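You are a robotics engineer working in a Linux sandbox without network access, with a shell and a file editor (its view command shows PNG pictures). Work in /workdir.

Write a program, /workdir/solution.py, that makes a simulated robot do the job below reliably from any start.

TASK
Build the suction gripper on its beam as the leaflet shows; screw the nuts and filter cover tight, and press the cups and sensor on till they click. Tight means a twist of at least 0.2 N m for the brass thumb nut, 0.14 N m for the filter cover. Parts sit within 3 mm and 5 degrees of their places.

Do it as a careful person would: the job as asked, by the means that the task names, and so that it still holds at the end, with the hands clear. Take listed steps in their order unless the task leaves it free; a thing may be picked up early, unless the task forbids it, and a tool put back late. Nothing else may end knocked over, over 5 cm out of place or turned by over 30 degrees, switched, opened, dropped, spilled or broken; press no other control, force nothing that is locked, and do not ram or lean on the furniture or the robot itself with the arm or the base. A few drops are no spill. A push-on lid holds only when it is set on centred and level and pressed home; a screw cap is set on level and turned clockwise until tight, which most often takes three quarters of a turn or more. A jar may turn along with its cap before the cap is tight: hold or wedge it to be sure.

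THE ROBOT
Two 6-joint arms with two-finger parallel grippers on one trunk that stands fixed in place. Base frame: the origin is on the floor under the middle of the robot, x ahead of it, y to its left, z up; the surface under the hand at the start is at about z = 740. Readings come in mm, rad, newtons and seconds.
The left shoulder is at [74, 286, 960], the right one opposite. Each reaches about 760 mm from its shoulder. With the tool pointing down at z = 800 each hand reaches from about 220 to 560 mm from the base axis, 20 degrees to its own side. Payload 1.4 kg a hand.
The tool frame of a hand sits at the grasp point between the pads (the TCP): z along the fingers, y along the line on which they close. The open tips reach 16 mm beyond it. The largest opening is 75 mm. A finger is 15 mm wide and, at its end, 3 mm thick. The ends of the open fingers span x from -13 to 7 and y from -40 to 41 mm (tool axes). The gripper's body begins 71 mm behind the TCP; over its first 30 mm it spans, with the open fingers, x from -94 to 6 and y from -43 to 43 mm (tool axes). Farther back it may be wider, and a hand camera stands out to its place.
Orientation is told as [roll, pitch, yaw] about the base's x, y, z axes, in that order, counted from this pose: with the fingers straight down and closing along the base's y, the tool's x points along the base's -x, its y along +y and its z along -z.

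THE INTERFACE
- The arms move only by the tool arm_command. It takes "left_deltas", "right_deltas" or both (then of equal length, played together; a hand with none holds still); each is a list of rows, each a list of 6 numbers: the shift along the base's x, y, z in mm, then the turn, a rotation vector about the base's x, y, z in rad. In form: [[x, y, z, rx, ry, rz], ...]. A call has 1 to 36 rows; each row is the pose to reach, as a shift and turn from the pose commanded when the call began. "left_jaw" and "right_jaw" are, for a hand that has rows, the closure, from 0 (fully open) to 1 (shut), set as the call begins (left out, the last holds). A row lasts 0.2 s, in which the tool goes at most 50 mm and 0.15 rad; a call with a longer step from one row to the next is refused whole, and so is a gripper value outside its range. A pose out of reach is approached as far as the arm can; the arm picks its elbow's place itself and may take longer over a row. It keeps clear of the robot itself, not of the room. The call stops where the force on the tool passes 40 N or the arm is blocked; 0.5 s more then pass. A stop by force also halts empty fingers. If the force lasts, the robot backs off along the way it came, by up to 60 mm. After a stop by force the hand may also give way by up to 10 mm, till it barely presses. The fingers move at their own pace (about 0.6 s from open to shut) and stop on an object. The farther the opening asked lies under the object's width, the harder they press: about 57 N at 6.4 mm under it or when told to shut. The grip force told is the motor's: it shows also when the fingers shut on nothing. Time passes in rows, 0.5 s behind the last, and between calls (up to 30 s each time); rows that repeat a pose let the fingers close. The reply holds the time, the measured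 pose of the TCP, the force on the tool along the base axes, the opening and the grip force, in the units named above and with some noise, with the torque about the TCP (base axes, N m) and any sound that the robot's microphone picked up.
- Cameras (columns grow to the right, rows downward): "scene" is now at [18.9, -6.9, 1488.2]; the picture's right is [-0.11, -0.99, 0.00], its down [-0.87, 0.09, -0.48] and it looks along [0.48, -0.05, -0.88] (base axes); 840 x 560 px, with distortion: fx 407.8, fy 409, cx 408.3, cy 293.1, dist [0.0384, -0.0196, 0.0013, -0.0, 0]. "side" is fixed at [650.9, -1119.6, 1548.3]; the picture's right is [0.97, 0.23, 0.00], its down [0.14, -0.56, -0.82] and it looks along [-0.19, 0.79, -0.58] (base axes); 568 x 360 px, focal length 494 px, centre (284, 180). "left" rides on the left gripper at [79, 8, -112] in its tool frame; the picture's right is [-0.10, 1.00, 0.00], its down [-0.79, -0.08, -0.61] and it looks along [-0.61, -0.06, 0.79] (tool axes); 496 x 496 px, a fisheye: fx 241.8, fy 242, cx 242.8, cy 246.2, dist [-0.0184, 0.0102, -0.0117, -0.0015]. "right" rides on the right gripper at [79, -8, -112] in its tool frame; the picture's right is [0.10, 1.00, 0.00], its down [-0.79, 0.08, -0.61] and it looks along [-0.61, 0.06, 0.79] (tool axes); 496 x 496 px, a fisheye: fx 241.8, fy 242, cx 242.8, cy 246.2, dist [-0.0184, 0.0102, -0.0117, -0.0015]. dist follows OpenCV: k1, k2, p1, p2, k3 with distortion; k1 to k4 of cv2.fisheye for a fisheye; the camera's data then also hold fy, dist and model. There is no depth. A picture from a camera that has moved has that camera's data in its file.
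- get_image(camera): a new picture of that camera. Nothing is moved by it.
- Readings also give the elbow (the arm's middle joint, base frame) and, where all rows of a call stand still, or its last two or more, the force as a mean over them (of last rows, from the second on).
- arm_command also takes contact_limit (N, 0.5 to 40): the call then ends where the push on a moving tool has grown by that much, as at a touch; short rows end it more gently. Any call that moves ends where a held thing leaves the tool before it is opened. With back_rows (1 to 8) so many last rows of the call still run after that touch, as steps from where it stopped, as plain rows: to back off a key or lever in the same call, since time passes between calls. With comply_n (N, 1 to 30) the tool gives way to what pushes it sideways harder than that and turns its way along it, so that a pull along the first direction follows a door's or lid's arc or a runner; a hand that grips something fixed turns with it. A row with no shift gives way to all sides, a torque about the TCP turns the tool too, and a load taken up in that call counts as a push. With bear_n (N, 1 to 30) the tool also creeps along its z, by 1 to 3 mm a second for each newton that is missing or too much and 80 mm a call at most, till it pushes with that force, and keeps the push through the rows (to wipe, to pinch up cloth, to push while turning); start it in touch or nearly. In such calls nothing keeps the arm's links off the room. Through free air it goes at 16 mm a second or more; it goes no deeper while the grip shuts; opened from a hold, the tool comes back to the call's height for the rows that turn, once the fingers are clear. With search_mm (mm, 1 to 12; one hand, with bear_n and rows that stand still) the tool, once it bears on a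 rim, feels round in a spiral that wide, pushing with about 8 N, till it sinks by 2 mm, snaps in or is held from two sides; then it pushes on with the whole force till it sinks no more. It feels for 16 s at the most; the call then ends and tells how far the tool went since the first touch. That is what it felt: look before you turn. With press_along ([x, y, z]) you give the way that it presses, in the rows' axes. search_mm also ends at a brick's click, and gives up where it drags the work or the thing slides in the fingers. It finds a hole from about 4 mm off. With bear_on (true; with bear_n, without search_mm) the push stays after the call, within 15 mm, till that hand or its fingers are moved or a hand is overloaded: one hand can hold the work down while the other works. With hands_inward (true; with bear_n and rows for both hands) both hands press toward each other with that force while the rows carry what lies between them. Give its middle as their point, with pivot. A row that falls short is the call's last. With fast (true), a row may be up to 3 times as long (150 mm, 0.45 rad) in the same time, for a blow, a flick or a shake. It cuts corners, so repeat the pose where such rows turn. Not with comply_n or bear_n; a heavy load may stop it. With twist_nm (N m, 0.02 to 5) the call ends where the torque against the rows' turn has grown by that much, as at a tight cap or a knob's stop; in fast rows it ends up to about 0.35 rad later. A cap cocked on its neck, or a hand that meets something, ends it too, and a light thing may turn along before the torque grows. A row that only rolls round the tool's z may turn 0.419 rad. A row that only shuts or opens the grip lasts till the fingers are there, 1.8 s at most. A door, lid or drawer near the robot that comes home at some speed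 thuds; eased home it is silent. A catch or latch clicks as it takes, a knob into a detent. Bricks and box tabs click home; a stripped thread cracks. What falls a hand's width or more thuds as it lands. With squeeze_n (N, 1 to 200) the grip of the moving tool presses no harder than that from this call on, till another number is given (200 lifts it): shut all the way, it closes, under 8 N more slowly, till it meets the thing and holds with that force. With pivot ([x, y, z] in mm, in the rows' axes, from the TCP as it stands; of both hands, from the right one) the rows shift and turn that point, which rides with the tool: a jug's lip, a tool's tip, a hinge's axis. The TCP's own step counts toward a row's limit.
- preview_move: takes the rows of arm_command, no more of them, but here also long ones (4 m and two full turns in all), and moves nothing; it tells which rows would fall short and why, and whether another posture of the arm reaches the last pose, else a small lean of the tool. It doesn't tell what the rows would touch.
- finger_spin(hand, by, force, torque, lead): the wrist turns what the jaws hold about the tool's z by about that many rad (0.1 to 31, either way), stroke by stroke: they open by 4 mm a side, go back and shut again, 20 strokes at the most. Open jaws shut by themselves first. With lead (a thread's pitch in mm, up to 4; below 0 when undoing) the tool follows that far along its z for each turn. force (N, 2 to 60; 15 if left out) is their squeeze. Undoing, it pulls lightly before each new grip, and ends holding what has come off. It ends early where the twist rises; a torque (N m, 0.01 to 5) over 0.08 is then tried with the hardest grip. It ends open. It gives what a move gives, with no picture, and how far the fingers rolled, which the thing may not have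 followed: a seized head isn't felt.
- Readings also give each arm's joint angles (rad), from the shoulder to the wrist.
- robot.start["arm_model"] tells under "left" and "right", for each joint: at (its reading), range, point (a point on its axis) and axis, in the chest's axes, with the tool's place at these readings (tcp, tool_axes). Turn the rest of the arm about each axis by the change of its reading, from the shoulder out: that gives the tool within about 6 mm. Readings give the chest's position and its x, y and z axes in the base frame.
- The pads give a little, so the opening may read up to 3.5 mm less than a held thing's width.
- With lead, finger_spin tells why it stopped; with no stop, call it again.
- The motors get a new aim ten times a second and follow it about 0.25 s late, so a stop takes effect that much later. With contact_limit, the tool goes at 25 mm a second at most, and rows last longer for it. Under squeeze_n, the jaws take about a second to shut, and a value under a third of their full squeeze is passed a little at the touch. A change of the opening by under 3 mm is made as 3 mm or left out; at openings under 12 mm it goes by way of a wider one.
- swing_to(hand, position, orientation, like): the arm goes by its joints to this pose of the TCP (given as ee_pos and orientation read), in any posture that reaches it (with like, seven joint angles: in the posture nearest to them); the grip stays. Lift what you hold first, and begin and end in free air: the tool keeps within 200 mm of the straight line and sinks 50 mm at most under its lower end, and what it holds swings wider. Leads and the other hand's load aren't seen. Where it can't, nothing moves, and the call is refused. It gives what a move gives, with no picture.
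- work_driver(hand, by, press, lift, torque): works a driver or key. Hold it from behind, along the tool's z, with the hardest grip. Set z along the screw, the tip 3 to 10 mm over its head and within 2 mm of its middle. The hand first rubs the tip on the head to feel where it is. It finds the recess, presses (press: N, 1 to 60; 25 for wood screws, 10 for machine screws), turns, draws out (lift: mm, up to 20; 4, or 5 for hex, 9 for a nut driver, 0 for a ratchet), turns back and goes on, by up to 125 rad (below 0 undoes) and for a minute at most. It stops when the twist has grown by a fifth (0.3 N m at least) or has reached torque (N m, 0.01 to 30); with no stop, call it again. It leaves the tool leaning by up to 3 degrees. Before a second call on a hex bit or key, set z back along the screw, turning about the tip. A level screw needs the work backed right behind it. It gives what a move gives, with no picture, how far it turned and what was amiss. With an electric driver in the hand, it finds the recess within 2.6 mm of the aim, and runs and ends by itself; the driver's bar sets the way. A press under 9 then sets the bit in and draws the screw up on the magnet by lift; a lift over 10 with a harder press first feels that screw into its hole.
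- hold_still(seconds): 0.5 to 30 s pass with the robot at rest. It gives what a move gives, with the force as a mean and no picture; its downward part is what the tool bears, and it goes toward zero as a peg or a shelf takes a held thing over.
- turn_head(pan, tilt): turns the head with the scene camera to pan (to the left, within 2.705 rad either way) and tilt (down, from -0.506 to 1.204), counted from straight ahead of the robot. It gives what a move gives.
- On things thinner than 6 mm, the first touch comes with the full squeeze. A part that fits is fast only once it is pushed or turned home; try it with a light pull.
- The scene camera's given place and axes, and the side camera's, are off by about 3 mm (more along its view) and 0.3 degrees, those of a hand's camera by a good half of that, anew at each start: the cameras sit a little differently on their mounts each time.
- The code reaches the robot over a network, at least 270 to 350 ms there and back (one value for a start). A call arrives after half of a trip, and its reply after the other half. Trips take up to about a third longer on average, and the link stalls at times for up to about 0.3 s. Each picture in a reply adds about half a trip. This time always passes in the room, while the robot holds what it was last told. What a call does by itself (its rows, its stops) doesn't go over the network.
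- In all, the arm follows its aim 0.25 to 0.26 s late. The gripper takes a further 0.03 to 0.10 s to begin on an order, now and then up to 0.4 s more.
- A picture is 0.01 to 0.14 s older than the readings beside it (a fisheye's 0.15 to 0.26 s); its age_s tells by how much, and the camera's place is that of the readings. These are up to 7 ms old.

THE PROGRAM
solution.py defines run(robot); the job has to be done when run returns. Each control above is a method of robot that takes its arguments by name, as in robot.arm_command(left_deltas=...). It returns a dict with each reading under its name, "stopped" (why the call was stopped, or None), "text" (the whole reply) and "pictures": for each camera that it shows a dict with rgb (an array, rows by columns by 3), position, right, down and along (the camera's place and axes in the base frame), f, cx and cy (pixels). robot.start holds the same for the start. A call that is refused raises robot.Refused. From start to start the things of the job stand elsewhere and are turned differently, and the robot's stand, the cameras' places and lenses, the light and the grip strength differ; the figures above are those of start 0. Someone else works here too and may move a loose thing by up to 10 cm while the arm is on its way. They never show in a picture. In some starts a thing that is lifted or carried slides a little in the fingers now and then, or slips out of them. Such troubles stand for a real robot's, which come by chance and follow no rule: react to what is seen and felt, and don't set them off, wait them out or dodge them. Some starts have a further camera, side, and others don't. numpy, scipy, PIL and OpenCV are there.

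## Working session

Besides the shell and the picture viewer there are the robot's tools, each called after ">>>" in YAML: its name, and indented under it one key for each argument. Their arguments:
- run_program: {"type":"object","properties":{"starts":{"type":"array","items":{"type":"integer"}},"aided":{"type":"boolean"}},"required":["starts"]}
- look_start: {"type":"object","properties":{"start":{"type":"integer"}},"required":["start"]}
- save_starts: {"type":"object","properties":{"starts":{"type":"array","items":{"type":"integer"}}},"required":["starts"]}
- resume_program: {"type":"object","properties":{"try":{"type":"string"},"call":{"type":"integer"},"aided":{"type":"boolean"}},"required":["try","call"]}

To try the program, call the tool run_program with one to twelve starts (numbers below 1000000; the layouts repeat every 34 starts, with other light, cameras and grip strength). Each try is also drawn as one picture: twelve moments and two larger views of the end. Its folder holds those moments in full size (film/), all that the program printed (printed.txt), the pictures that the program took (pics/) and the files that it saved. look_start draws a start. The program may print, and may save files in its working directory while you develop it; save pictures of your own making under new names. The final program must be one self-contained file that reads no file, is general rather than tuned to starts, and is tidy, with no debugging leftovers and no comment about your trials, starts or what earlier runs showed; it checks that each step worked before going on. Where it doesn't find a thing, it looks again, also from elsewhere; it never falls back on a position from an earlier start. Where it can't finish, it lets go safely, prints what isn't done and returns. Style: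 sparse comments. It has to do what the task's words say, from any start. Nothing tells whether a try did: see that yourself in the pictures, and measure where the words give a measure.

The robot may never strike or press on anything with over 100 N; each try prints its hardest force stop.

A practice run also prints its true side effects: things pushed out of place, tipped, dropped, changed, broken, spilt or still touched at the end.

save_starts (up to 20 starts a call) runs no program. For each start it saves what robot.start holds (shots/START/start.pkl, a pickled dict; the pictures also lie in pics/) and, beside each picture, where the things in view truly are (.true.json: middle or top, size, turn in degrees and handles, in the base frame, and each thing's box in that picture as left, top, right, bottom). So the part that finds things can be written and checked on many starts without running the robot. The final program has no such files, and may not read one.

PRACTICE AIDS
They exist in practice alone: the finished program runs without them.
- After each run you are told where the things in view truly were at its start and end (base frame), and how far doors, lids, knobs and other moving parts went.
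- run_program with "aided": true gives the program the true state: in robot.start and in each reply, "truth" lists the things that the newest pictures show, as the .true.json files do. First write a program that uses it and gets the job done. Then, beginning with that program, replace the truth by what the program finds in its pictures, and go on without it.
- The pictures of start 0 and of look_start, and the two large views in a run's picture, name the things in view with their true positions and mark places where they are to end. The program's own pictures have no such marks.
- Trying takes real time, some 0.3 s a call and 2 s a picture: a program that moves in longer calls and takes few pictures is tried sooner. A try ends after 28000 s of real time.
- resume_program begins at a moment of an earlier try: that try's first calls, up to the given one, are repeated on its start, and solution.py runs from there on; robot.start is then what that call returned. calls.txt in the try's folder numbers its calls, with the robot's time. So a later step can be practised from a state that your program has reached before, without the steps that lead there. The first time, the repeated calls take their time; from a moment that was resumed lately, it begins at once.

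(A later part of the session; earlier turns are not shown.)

View /workdir/tmp/a.png

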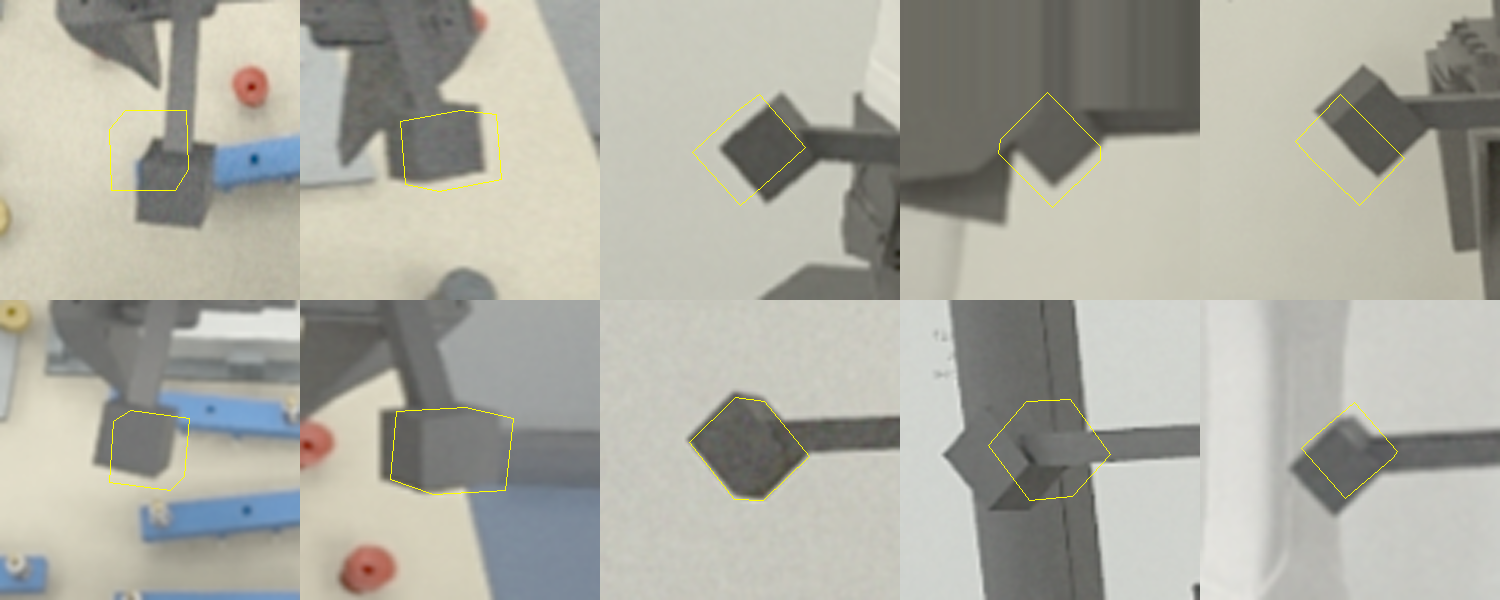

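```bash
cd /workdir; ls -la src dev exp; wc -l src/*; cat src/00_geom.py
```

```text
dev:
total 192
drwxr-xr-x  4 agent agent  4096 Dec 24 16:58 .
drwxr-xr-x 10 agent agent  4096 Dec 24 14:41 ..
drwxr-xr-x  2 agent agent  4096 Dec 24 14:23 __pycache__
-rw-r--r--  1 agent agent  3989 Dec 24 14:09 ba.py
drwxr-xr-x  3 agent agent  4096 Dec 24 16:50 builds
-rw-r--r--  1 agent agent   857 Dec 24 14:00 cam.py
-rw-r--r--  1 agent agent   889 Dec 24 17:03 data.py
-rw-r--r--  1 agent agent  1874 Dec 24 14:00 ex.py
-rw-r--r--  1 agent agent  2370 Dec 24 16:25 hook.py
-rw-r--r--  1 agent agent  2515 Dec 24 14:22 kin.py
-rw-r--r--  1 agent agent 37024 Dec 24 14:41 lib.py
-rw-r--r--  1 agent agent  1605 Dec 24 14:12 loc.py
-rw-r--r--  1 agent agent  2822 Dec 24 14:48 mock.py
-rw-r--r--  1 agent agent  2104 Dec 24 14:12 mod.py
-rw-r--r--  1 agent agent  1042 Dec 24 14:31 plot.py
-rw-r--r--  1 agent agent 56505 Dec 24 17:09 prog.py
-rw-r--r--  1 agent agent  6476 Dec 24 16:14 refine.py
-rw-r--r--  1 agent agent   982 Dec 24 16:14 rv.py
-rw-r--r--  1 agent agent   932 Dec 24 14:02 show.py
-rw-r--r--  1 agent agent  1074 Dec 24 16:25 sv.py
-rw-r--r--  1 agent agent   845 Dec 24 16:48 top.py
-rw-r--r--  1 agent agent 12356 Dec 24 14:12 vis.py

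exp:
total 100
drwxr-xr-x  2 agent agent  4096 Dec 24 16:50 .
drwxr-xr-x 10 agent agent  4096 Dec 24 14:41 ..
-rw-r--r--  1 agent agent 10754 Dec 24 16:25 common.py
-rw-r--r--  1 agent agent  1646 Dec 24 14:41 e1.py
-rw-r--r--  1 agent agent  1083 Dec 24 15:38 e10.py
-rw-r--r--  1 agent agent  1389 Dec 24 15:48 e11.py
-rw-r--r--  1 agent agent  1028 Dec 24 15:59 e12.py
-rw-r--r--  1 agent agent  1545 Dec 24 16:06 e13.py
-rw-r--r--  1 agent agent  1908 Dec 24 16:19 e14.py
-rw-r--r--  1 agent agent  1724 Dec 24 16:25 e15.py
-rw-r--r--  1 agent agent  1283 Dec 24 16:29 e16.py
-rw-r--r--  1 agent agent  1473 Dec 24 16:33 e17.py
-rw-r--r--  1 agent agent  2767 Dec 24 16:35 e18.py
-rw-r--r--  1 agent agent  3245 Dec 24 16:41 e19.py
-rw-r--r--  1 agent agent   798 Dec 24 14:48 e2.py
-rw-r--r--  1 agent agent  1014 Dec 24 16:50 e20.py
-rw-r--r--  1 agent agent  1502 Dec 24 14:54 e3.py
-rw-r--r--  1 agent agent  1325 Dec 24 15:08 e4.py
-rw-r--r--  1 agent agent  1313 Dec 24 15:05 e5.py
-rw-r--r--  1 agent agent  1060 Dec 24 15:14 e6.py
-rw-r--r--  1 agent agent   988 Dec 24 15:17 e7.py
-rw-r--r--  1 agent agent   991 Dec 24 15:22 e8.py
-rw-r--r--  1 agent agent  1658 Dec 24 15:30 e9.py

src:
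total 68
drwxr-xr-x  2 agent agent  4096 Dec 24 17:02 .
drwxr-xr-x 10 agent agent  4096 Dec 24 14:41 ..
-rw-r--r--  1 agent agent  4899 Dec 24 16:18 00_geom.py
-rw-r--r--  1 agent agent 17557 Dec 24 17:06 10_vision.py
-rw-r--r--  1 agent agent  3321 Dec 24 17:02 20_models.py
-rw-r--r--  1 agent agent 16289 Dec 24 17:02 30_arm.py
-rw-r--r--  1 agent agent 12069 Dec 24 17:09 40_world.py
  172 src/00_geom.py
  380 src/10_vision.py
   73 src/20_models.py
  322 src/30_arm.py
  228 src/40_world.py
 1175 total
"""Assembles the suction gripper: cross arms, thumb nuts, cups, filter, cover and sensor.

Lengths are in mm, angles in rad, poses are 4x4 matrices in the base frame.
"""
import os

os.environ.setdefault("OMP_NUM_THREADS", "1")
os.environ.setdefault("OPENBLAS_NUM_THREADS", "1")

import itertools

import cv2
import numpy as np
from scipy.spatial.transform import Rotation

TABLE, TABLE_SEEN = 740.0, 741.0    # where things rest, and where the surface is seen
UP = np.array([0.0, 0.0, 1.0])
norm = np.linalg.norm
rad = np.radians


class Trouble(Exception):
    """A step did not work and may be tried again."""


# ---------------------------------------------------------------- geometry

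def unit(v):
    v = np.asarray(v, float)
    return v / (norm(v, axis=-1, keepdims=True) + 1e-12)


def wrap(angle, period=2 * np.pi):
    return (angle + period / 2) % period - period / 2


def rx(a):
    c, s = np.cos(a), np.sin(a)
    return np.array([[1, 0, 0], [0, c, -s], [0, s, c]])


def ry(a):
    c, s = np.cos(a), np.sin(a)
    return np.array([[c, 0, s], [0, 1, 0], [-s, 0, c]])


def rz(a):
    c, s = np.cos(a), np.sin(a)
    return np.array([[c, -s, 0], [s, c, 0], [0, 0, 1]])


def expm(w):
    return cv2.Rodrigues(np.asarray(w, float))[0]


def logm(R):
    return Rotation.from_matrix(R).as_rotvec()


def pose(R=None, p=(0, 0, 0)):
    T = np.eye(4)
    T[:3, 3] = p
    if R is not None:
        T[:3, :3] = R
    return T


def inv(T):
    return pose(T[:3, :3].T, -T[:3, :3].T @ T[:3, 3])


def apply(T, X):
    return np.asarray(X, float) @ T[:3, :3].T + T[:3, 3]


def shifted(T, d):
    return pose(T[:3, :3], T[:3, 3] + d)


def raised(T, dz):
    return shifted(T, UP * dz)


def twist(x, centre):
    """Shift by x[:3] and turn by x[3:] about the centre."""
    R = expm(x[3:6])
    return pose(R, centre + x[:3] - R @ centre)


def turned(T, angle, centre):
    return twist(np.r_[0, 0, 0, 0, 0, angle], centre) @ T


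def gap(A, B):
    """The shift and turn that take pose A to pose B."""
    return np.r_[B[:3, 3] - A[:3, 3], logm(B[:3, :3] @ A[:3, :3].T)]


def yaw_of(T):
    return np.arctan2(-T[0, 1], T[1, 1])


def tilt_of(T):
    return np.arccos(np.clip(T[2, 2], -1, 1))


# ---------------------------------------------------------------- kinematics

SIDE = {"left": -1.0, "right": 1.0}
DOWN = np.diag([-1.0, 1.0, -1.0])
UPPER, FORE, BEND = 264.0, np.hypot(245, 60), np.arctan2(60, 245)
Q_MIN = np.array([-2.583, -1.536, BEND + 0.06, -1.536, 0.035, -2.059])
Q_MAX = np.array([3.019, 2.059, 3.054, 1.536, 3.107, 2.059])


def shoulder(hand):
    return np.array([60, -300 * SIDE[hand], 960.0])


def tool_pose(p, heading, lean):
    """Fingers closing level, leaning forward from straight down toward the heading."""
    return pose(rz(heading) @ ry(-lean) @ DOWN, p)


def chain(hand, q):
    """Joint axes, a point on each, and the tool's pose."""
    s = SIDE[hand]
    R1 = rz(s * q[0])
    R2 = R1 @ ry(q[1])
    R3 = R2 @ ry(q[2] - np.pi / 2)
    R4 = R3 @ ry(q[3] - np.pi / 2)
    R5 = R4 @ rx(-s * (q[4] - np.pi / 2))
    R6 = R5 @ rz(-s * q[5])
    points = np.cumsum([shoulder(hand), 20 * R1[:, 0], UPPER * R2[:, 2], R3 @ [245, 0, 60], -74 * R4[:, 2], 0 * UP], 0)
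    axes = np.array([s * UP, R1[:, 1], R1[:, 1], R1[:, 1], -s * R4[:, 0], -s * R5[:, 2]])
    return axes, points, pose(R6 @ DOWN, points[5] + R6 @ [-44, 0, -166.3])


def forward(hand, q):
    return chain(hand, q)[2]


def inverse(hand, T):
    """Joint angles for a tool pose; the elbow is straight where the pose is too far."""
    s = SIDE[hand]
    wrist = apply(T, [-44, 0, -166.3]) - shoulder(hand)
    swing = np.arctan2(wrist[1], wrist[0])
    M = rz(-swing) @ T[:3, :3] @ DOWN
    pitch = np.arctan2(M[0, 2], M[2, 2])
    u, v = np.hypot(wrist[0], wrist[1]) - 20 + 74 * np.sin(pitch), wrist[2] + 74 * np.cos(pitch)
    d = np.hypot(u, v)
    q2 = np.arctan2(u, v) - np.arccos(np.clip((UPPER**2 + d * d - FORE**2) / (2 * UPPER * d), -1, 1))
    q3 = np.pi + BEND - np.arccos(np.clip((UPPER**2 + FORE**2 - d * d) / (2 * UPPER * FORE), -1, 1))
    q5 = np.pi / 2 + s * np.arcsin(np.clip(M[1, 2], -1, 1))
    return np.array([s * swing, q2, q3, pitch - q2 - q3 + np.pi, q5, -s * np.arctan2(M[1, 0], M[1, 1])])


def jacobian(hand, q, point=None):
    axes, points, T = chain(hand, q)
    return np.vstack([np.cross(axes, (T[:3, 3] if point is None else point) - points).T, axes.T])


def gravity(hand, q):
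    """Rough torque of the arm's weight on each joint, N m."""
    axes, p, T = chain(hand, q)
    links = [(1, 1.4, (p[1] + p[2]) / 2), (2, 1.0, (p[2] + p[3]) / 2), (3, 0.45, (p[3] + p[4]) / 2),
             (5, 0.9, apply(T, [-35, 0, -100]))]
    torque = np.zeros(6)
    for last, mass, centre in links:
        lever = centre - p[:last + 1]
        torque[:last + 1] += 9.81e-3 * mass * (axes[:last + 1, 1] * lever[:, 0] - axes[:last + 1, 0] * lever[:, 1])
    return torque
```

```bash
cd /workdir; cat src/10_vision.py
```

```text
# ---------------------------------------------------------------- solids

COLOUR = dict(table=(180, 172, 140), alu=(160, 165, 170), jig=(75, 85, 92), steel=(150, 152, 152),
              black=(35, 35, 37), brass=(150, 120, 50), blue=(45, 90, 155), red=(160, 50, 42),
              yellow=(190, 155, 45), cover=(72, 76, 82), white=(185, 190, 186), plate=(135, 143, 148),
              lens=(70, 32, 28), bore=(85, 68, 25), paper=(200, 196, 178))


def corners(x, y, z):
    return np.array(list(itertools.product(x, y, z)), float)


class Box:
    def __init__(self, paint, x, y, z):
        self.paint = paint
        self.lo, self.hi = np.sort(np.array([x, y, z], float), 1).T
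        self.centre = (self.lo + self.hi) / 2
        self.radius, self.hull = norm(self.hi - self.centre), corners(x, y, z)
        points, tangents = [], []
        for a in range(3):
            b, c = (a + 1) % 3, (a + 2) % 3
            n = max(round((self.hi[a] - self.lo[a]) / 2.5), 1)
            for u, v in itertools.product((self.lo[b], self.hi[b]), (self.lo[c], self.hi[c])):
                X = np.zeros((n, 3))
                X[:, a], X[:, b], X[:, c] = self.lo[a] + (np.arange(n) + 0.5) / n * (self.hi[a] - self.lo[a]), u, v
                points.append(X)
                tangents.append(np.tile(np.eye(3)[a], (n, 1)))
        self.outline = np.vstack(points), np.vstack(tangents)

    def edges(self, eye):
        return self.outline

    def hit(self, eye, D):
        D = np.where(abs(D) < 1e-9, 1e-9, D)
        a, b = (self.lo - eye) / D, (self.hi - eye) / D
        near = np.minimum(a, b)
        t, face = near.max(1), near.argmax(1)
        ok = (t < np.maximum(a, b).min(1)) & (t > 0)
        return np.where(ok, t, np.inf), -np.sign(D) * (face[:, None] == np.arange(3))

    def distance(self, X):
        d = np.maximum(self.lo - X, X - self.hi)
        return norm(np.maximum(d, 0), axis=1) + np.minimum(d.max(1), 0)


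class Cone:
    """A truncated cone or cylinder along z."""

    def __init__(self, paint, xy, z0, z1, r0, r1=None):
        self.paint = paint
        self.base, self.h = np.array([*xy, z0], float), z1 - z0
        self.r0, self.r1 = r0, r0 if r1 is None else r1
        self.slope = (self.r1 - r0) / self.h
        self.centre = self.base + UP * self.h / 2
        self.radius = np.hypot(self.h / 2, max(r0, self.r1))
        a = np.linspace(0, 2 * np.pi, 16, endpoint=False)
        self.hull = np.vstack([np.c_[r * np.cos(a), r * np.sin(a), 0 * a + z] for z, r in ((0, r0), (self.h, self.r1))]) + self.base

    def edges(self, eye):
        points, tangents = [], []
        for z, r in ((0, self.r0), (self.h, self.r1)):
            a = np.linspace(0, 2 * np.pi, int(max(4 * r, 8)), endpoint=False)
            points.append(np.c_[r * np.cos(a), r * np.sin(a), 0 * a + z])
            tangents.append(np.c_[-np.sin(a), np.cos(a), 0 * a])
        o = eye - self.base
        spread = np.arccos(np.clip((self.r0 + self.slope * o[2]) / (np.hypot(o[0], o[1]) + 1e-9), -1, 1))
        n = int(max(self.h / 1.3, 1))
        z = (np.arange(n) + 0.5) * self.h / n
        r = self.r0 + self.slope * z
        for a in np.arctan2(o[1], o[0]) + np.array([-spread, spread]):
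            points.append(np.c_[r * np.cos(a), r * np.sin(a), z])
            tangents.append(np.tile(unit([self.slope * np.cos(a), self.slope * np.sin(a), 1]), (n, 1)))
        return np.vstack(points) + self.base, np.vstack(tangents)

    def hit(self, eye, D):
        o = eye - self.base
        r = self.r0 + self.slope * o[2]
        a = D[:, 0]**2 + D[:, 1]**2 - (self.slope * D[:, 2])**2
        a = np.where(abs(a) < 1e-9, 1e-9, a)
        b = D[:, 0] * o[0] + D[:, 1] * o[1] - r * self.slope * D[:, 2]
        disc = b * b - a * (o[0]**2 + o[1]**2 - r * r)
        t = (-b - np.sqrt(np.maximum(disc, 0))) / a
        P = o + t[:, None] * D
        t = np.where((disc > 0) & (t > 0) & (P[:, 2] >= 0) & (P[:, 2] <= self.h), t, np.inf)
        N = unit(np.c_[P[:, :2], -self.slope * np.hypot(P[:, 0], P[:, 1])])
        if not 0 <= o[2] <= self.h:
            z, r, sign = (self.h, self.r1, 1) if o[2] > self.h else (0, self.r0, -1)
            s = (z - o[2]) / np.where(abs(D[:, 2]) < 1e-9, 1e-9, D[:, 2])
            cap = (s > 0) & (np.hypot(o[0] + s * D[:, 0], o[1] + s * D[:, 1]) < r)
            t = np.where(cap, s, t)
            N[cap] = sign * UP
        return t, N

    def distance(self, X):
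        X = X - self.base
        side = np.hypot(X[:, 0], X[:, 1]) - self.r0 - self.slope * np.clip(X[:, 2], 0, self.h)
        end = np.maximum(-X[:, 2], X[:, 2] - self.h)
        return np.hypot(np.maximum(side, 0), np.maximum(end, 0)) + np.minimum(np.maximum(side, end), 0)


class Shape:
    def __init__(self, solids):
        self.solids, self.hull = solids, np.vstack([s.hull for s in solids])
        self.centre = (self.hull.min(0) + self.hull.max(0)) / 2
        self.radius = norm(self.hull - self.centre, axis=1).max() + 0.5

    def edges(self, eye):
        points, tangents = zip(*(s.edges(eye) for s in self.solids))
        return np.vstack(points), np.vstack(tangents)

    def distance(self, X):
        return np.min([s.distance(X) for s in self.solids], 0)


class Body:
    """A shape at a pose, squashed along its y by a factor."""

    squash = 1.0

    def __init__(self, shape, T, squash=1.0):
        self.shape, self.T, self.squash = shape, T, squash

    @property
    def p(self):
        return self.T[:3, 3]

    @property
    def centre(self):
        return apply(self.T, self.shape.centre)

    @property
    def frame(self):
        return self.T * [1, self.squash, 1, 1]

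    def moved(self, D):
        return Body(self.shape, D @ self.T, self.squash)


def rays_near(solid, eye, D):
    v = solid.centre - eye
    spare = v @ v - solid.radius**2
    return np.flatnonzero(D @ v > np.sqrt(spare) - 1e-6) if spare > 0 else np.arange(len(D))


def cast(bodies, eye, D):
    """Depth and expected colour along rays, and the index of the body met (-1: table, -2: bare steel)."""
    depth = np.where(D[:, 2] < -1e-3, (TABLE_SEEN - eye[2]) / np.minimum(D[:, 2], -1e-3), 1e5)
    colour = np.tile(np.array(COLOUR["table"], float), (len(D), 1))
    who = np.full(len(D), -1)
    for i, body in enumerate(bodies):
        R = body.T[:3, :3]
        scale = [1, body.squash, 1]
        o, local = (eye - body.p) @ R / scale, D @ R / scale
        stretch = norm(local, axis=1)
        local = local / stretch[:, None]
        near = rays_near(body.shape, o, local)
        local = local[near]
        for solid in body.shape.solids if len(near) else ():
            k = rays_near(solid, o, local)
            if len(k):
                t, N = solid.hit(o, local[k])
                t = t / stretch[near[k]]
                front = t < depth[near[k]]
                k = near[k[front]]
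                depth[k], who[k] = t[front], -2 if solid.paint == "steel" else i
                colour[k] = np.outer(0.68 + 0.32 * (N[front] @ R[2]), COLOUR[solid.paint])
    return depth, colour, who


# ---------------------------------------------------------------- pictures

class Lens:
    def __init__(self, picture):
        self.f = np.array([picture["f"], picture.get("fy", picture["f"])])
        self.c = np.array([picture["cx"], picture["cy"]])
        self.dist = np.r_[picture.get("dist", []), np.zeros(5)][:5]
        self.fisheye = picture.get("model") == "fisheye"
        self.size = np.array(picture["rgb"].shape[1::-1])

    def project(self, X):
        x, y, z, d = X[..., 0], X[..., 1], X[..., 2], self.dist
        if self.fisheye:
            r = np.hypot(x, y) + 1e-9
            t = np.minimum(np.arctan2(r, z), 1.3)
            t2 = t * t
            k = t * (1 + t2 * (d[0] + t2 * (d[1] + t2 * (d[2] + t2 * d[3])))) / r
            u, v = x * k, y * k
        else:
            u, v = x / np.maximum(z, 1e-3), y / np.maximum(z, 1e-3)
            r2 = np.minimum(u * u + v * v, 2.0)
            k = 1 + r2 * (d[0] + r2 * (d[1] + r2 * d[4]))
            u, v = (u * k + 2 * d[2] * u * v + d[3] * (r2 + 2 * u * u),
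                    v * k + d[2] * (r2 + 2 * v * v) + 2 * d[3] * u * v)
        return np.stack([u, v], -1) * self.f + self.c

    def rays(self, uv):
        uv = np.asarray(uv, float)
        a = (uv - self.c) / self.f
        for _ in range(5):
            t = norm(a, axis=-1, keepdims=True) + 1e-9
            D = np.concatenate([a * np.sin(t) / t, np.cos(t)] if self.fisheye else [a, 0 * t + 1], -1)
            a = a + (uv - self.project(D)) / self.f
        return unit(D)

    def across(self, M, points, tangents):
        """Image points of edge samples under the pose M, and their image normals."""
        uv = self.project(apply(M, points))
        return uv, unit(self.project(apply(M, points + 0.1 * tangents)) - uv) @ [[0, 1], [-1, 0]]


def balanced(rgb):
    """The picture scaled so that the table top has its usual colour."""
    image = rgb.astype(np.float32)
    r, g, b = cv2.split(cv2.blur(image, (5, 5)))
    top = (r > 1.08 * b) & (r < 1.9 * b) & (g > 0.8 * r) & (g < 1.08 * r) & (g > 45)
    if top.sum() > 500:
        top &= g >= np.percentile(g[top], 40)
        image *= (np.array(COLOUR["table"]) / np.median(image[top], 0)).astype(np.float32)
    return image


def sample(image, uv):
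    uv = uv.astype(np.float32)
    return cv2.remap(image, uv[..., 0], uv[..., 1], cv2.INTER_LINEAR, borderMode=cv2.BORDER_REPLICATE)


def subdued(c):
    return c - 0.55 * c.mean(-1, keepdims=True)


def gauge(a, b):
    """Colour weights under which the step from a to b reads 1; blind to shade beside a strong colour."""
    sat_a, sat_b = (np.ptp(c, axis=1) / c.max(1) for c in (a, b))
    pale, step = unit(np.where((sat_a > sat_b)[:, None], b, a)), b - a
    hue = step - pale * (step * pale).sum(1, keepdims=True)
    strong = (np.maximum(sat_a, sat_b) > 0.5) & (norm(hue, axis=1) > 8)
    d = unit(np.where(strong[:, None], hue + 0.08 * step, subdued(subdued(step))))
    return d / np.maximum((d * step).sum(1, keepdims=True), 1)


def match(image, uv, normals, gauges, reach):
    """Offset of the likeliest edge along each normal, and its quality."""
    s = np.arange(-reach - 1, reach + 1.05, 0.5)
    line = uv[:, None] + s[None, :, None] * normals[:, None]
    along = (normals @ [[0, -1], [1, 0]])[:, None]
    v = np.einsum("nsc,nc->ns", sum(sample(image, line + k * along) for k in (-1, 0, 1)) / 3, gauges)
    s, slope = s[2:-2], 0.8 * (v[:, 4:] - v[:, :-4] + 2 * (v[:, 3:-1] - v[:, 1:-3]))
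    quality = np.minimum(slope, 1.0) - 0.25 * np.clip(slope - 2, 0, 2)
    peak = np.zeros(slope.shape, bool)
    peak[:, 1:-1] = (slope[:, 1:-1] >= slope[:, :-2]) & (slope[:, 1:-1] > slope[:, 2:]) & (quality[:, 1:-1] > 0.15)
    merit = peak * np.sqrt(np.maximum(quality, 0)) * np.exp(-0.5 * (s / (0.7 * reach))**2)
    i, j = np.arange(len(uv)), np.clip(merit.argmax(1), 1, len(s) - 2)
    left, mid, right = slope[i, j - 1], slope[i, j], slope[i, j + 1]
    offset = s[j] + 0.5 * np.clip(0.5 * (left - right) / np.minimum(left - 2 * mid + right, -1e-6), -0.5, 0.5)
    return offset, np.where(merit[i, j] > 0, np.clip(quality[i, j] * 1.5, 0, 1), 0)


class Fit:
    """Result of an edge fit: the twist x about a centre, as a pose D, and the picture's information on it."""

    def __init__(self, x, centre, info=None, score=0.0, count=0.0):
        self.x, self.D, self.score, self.count = x, twist(x, centre), score, count
        self.info = np.zeros((6, 6)) if info is None else info


class View:
    def __init__(self, picture, camera=None):
        self.lens, self.image = Lens(picture), balanced(picture["rgb"])
        U, _, V = np.linalg.svd(np.c_[picture["right"], picture["down"], picture["along"]])
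        self.told = pose(U @ V, picture["position"])
        self.C = self.told if camera is None else camera
        free = np.zeros(self.image.shape[:2], np.uint8)
        free[4:-4, 4:-4] = 1
        if self.lens.fisheye:
            free &= cv2.circle(0 * free, tuple(int(n) for n in self.lens.size // 2), int(self.lens.size[0] / 2), 1, -1)
        self.free = free

    @property
    def eye(self):
        return self.C[:3, 3]

    def project(self, X):
        return self.lens.project(apply(inv(self.C), X))

    def rays(self, uv):
        return self.lens.rays(uv) @ self.C[:3, :3].T

    def on_level(self, uv, z):
        D = self.rays(uv)
        return self.eye + D * (z - self.eye[2]) / np.minimum(D[..., 2:], -1e-3)

    def shows(self, X):
        ij = np.clip(np.round(self.project(X)).astype(int), 0, self.lens.size - 1)
        return (self.free[ij[..., 1], ij[..., 0]] > 0) & ((X - self.eye) @ self.C[:3, 2] > 0)

    def balance(self, centre):
        """Scales the colours again, by the table top round a point."""
        P = centre + corners(range(-240, 91, 10), range(-420, 421, 10), [0])
        P = P[self.shows(P) & (norm(P - self.eye, axis=1) < 450)]
        if len(P) > 150:
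            c = sample(cv2.blur(self.image, (3, 3)), self.project(P)[None])[0] + 1
            warmth = np.log(c[:, 0] / c[:, 2])
            keep = (warmth > 0.12) & (warmth < 0.7) & (c[:, 1] > 0.8 * c[:, 0]) & (c[:, 1] > 70)
            if keep.sum() > 80:
                c = c[keep]
                gain = np.array(COLOUR["table"]) / np.median(c / c[:, 1:2], 0) / np.percentile(c[:, 1], 70)
                self.image *= gain.astype(np.float32)

    def hide(self, corners, margin=2):
        """Leaves out what lies behind the convex hull of these points."""
        t = np.linspace(0, 1, 5)[:, None, None, None]
        uv = self.project((corners[:, None] * t + corners[None] * (1 - t)).reshape(-1, 3))
        hull = cv2.convexHull(np.round(np.clip(uv, -5000, 5000)).astype(np.int32))
        cv2.fillConvexPoly(self.free, hull, 0)
        cv2.polylines(self.free, [hull], True, 0, 2 * margin)

    def outline(self, body, scene):
        """Visible edge samples of a body: points, tangents, colour gauges and weights."""
        P, G = body.shape.edges(apply(inv(body.T), self.eye) / [1, body.squash, 1])
        P, G = apply(body.frame, P), G @ body.frame[:3, :3].T
        seen = self.shows(P)
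        P, G = P[seen], G[seen]
        P[:, 2] = np.maximum(P[:, 2], TABLE_SEEN)
        uv, far = self.project(P), norm(P - self.eye, axis=1)
        along = (self.project(P + 0.1 * G) - uv) * 10
        n, span = unit(along) @ [[0, 1], [-1, 0]], norm(along, axis=1)
        D = np.vstack([unit(P - self.eye)] + [self.rays(uv + k * n) for k in (-0.3, 0.3, -2.2, 2.2)])
        depth, colour, who = cast(scene, self.eye, D)
        depth, colour, shiny = depth.reshape(5, -1), colour.reshape(5, -1, 3), who.reshape(5, -1) == -2
        g = gauge(colour[1], colour[2])
        clutter = np.maximum(abs(((colour[3] - colour[1]) * g).sum(1)), abs(((colour[4] - colour[2]) * g).sum(1)))
        ok = ((depth[0] > far - 0.3) & (norm(subdued(colour[2] - colour[1]), axis=1) > 14) & (clutter < 0.7)
              & ~shiny[1] & ~shiny[2] & (span * far / self.lens.f[0] > 0.25))
        return P[ok], G[ok], g[ok], np.minimum(span[ok] * 1.2, 1.0)

    def fit(self, bodies, others, spread, reaches=(4, 3, 2, 2), centre=None, start=None):
        """Moves the bodies as one till their edges lie on the picture's; spread is the prior on that twist."""
        centre = bodies[0].p if centre is None else centre
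        spread = np.asarray(spread, float)
        prior = np.diag(spread**-2.0) if spread.ndim == 1 else np.linalg.inv(spread)
        x = np.zeros(6) if start is None else np.array(start, float)
        W, drawn = inv(self.C), None
        for reach in reaches:
            D = twist(x, centre)
            if drawn is None or abs(self.lens.project(apply(W @ D, P)) - drawn).max() > 2.5:
                now = [b.moved(D) for b in bodies]
                P, G, gauges, weight = map(np.concatenate, zip(*(self.outline(b, now + others) for b in now)))
                if len(P) < 8:
                    return Fit(x, centre)
                drawn = self.project(P)
                P, G = apply(inv(D), P), G @ D[:3, :3]
            uv, n = self.lens.across(W @ D, P, G)
            offset, quality = match(self.image, uv, n, gauges, reach)
            steps = np.diag([1e-2] * 3 + [1e-4] * 3)
            J = np.stack([((self.lens.project(apply(W @ twist(x + e, centre), P)) - uv) * n).sum(1) / e.sum()
                          for e in steps], 1)
            scale, dx = max(0.3 * reach, 0.5), np.zeros(6)
            for _ in range(4):
                w = quality * weight / (1 + ((offset - J @ dx) / scale)**2)**2 / (1.6 * max(1, scale))**2
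                info = (J.T * w) @ J
                dx = np.linalg.solve(info + prior, (J.T * w) @ offset - prior @ x)
            x = x + dx
        agree = quality * np.exp(-0.5 * ((offset - J @ dx) / 0.7)**2)
        return Fit(x, centre, info, float(weight @ agree / weight.sum()), float(weight.sum()))


def locate(views, body, others, spread, reaches):
    """Fits a body in one view after another. Returns the mean score."""
    doubt, noise = np.diag(np.square(spread)), np.diag(np.minimum(spread, [1.5, 1.5, 1.0, 0.015, 0.015, 0.015])**2)
    scores = []
    for view in views:
        S = doubt + noise
        fit = view.fit([body], others, S, reaches, body.centre)
        W = np.linalg.inv(S)
        body.T = twist(doubt @ W @ fit.x, body.centre) @ body.T
        doubt = doubt - doubt @ (W - W @ np.linalg.solve(fit.info + W, W)) @ doubt
        scores.append((fit.score * fit.count, fit.count))
    return sum(s for s, _ in scores) / (sum(n for _, n in scores) + 5)
```

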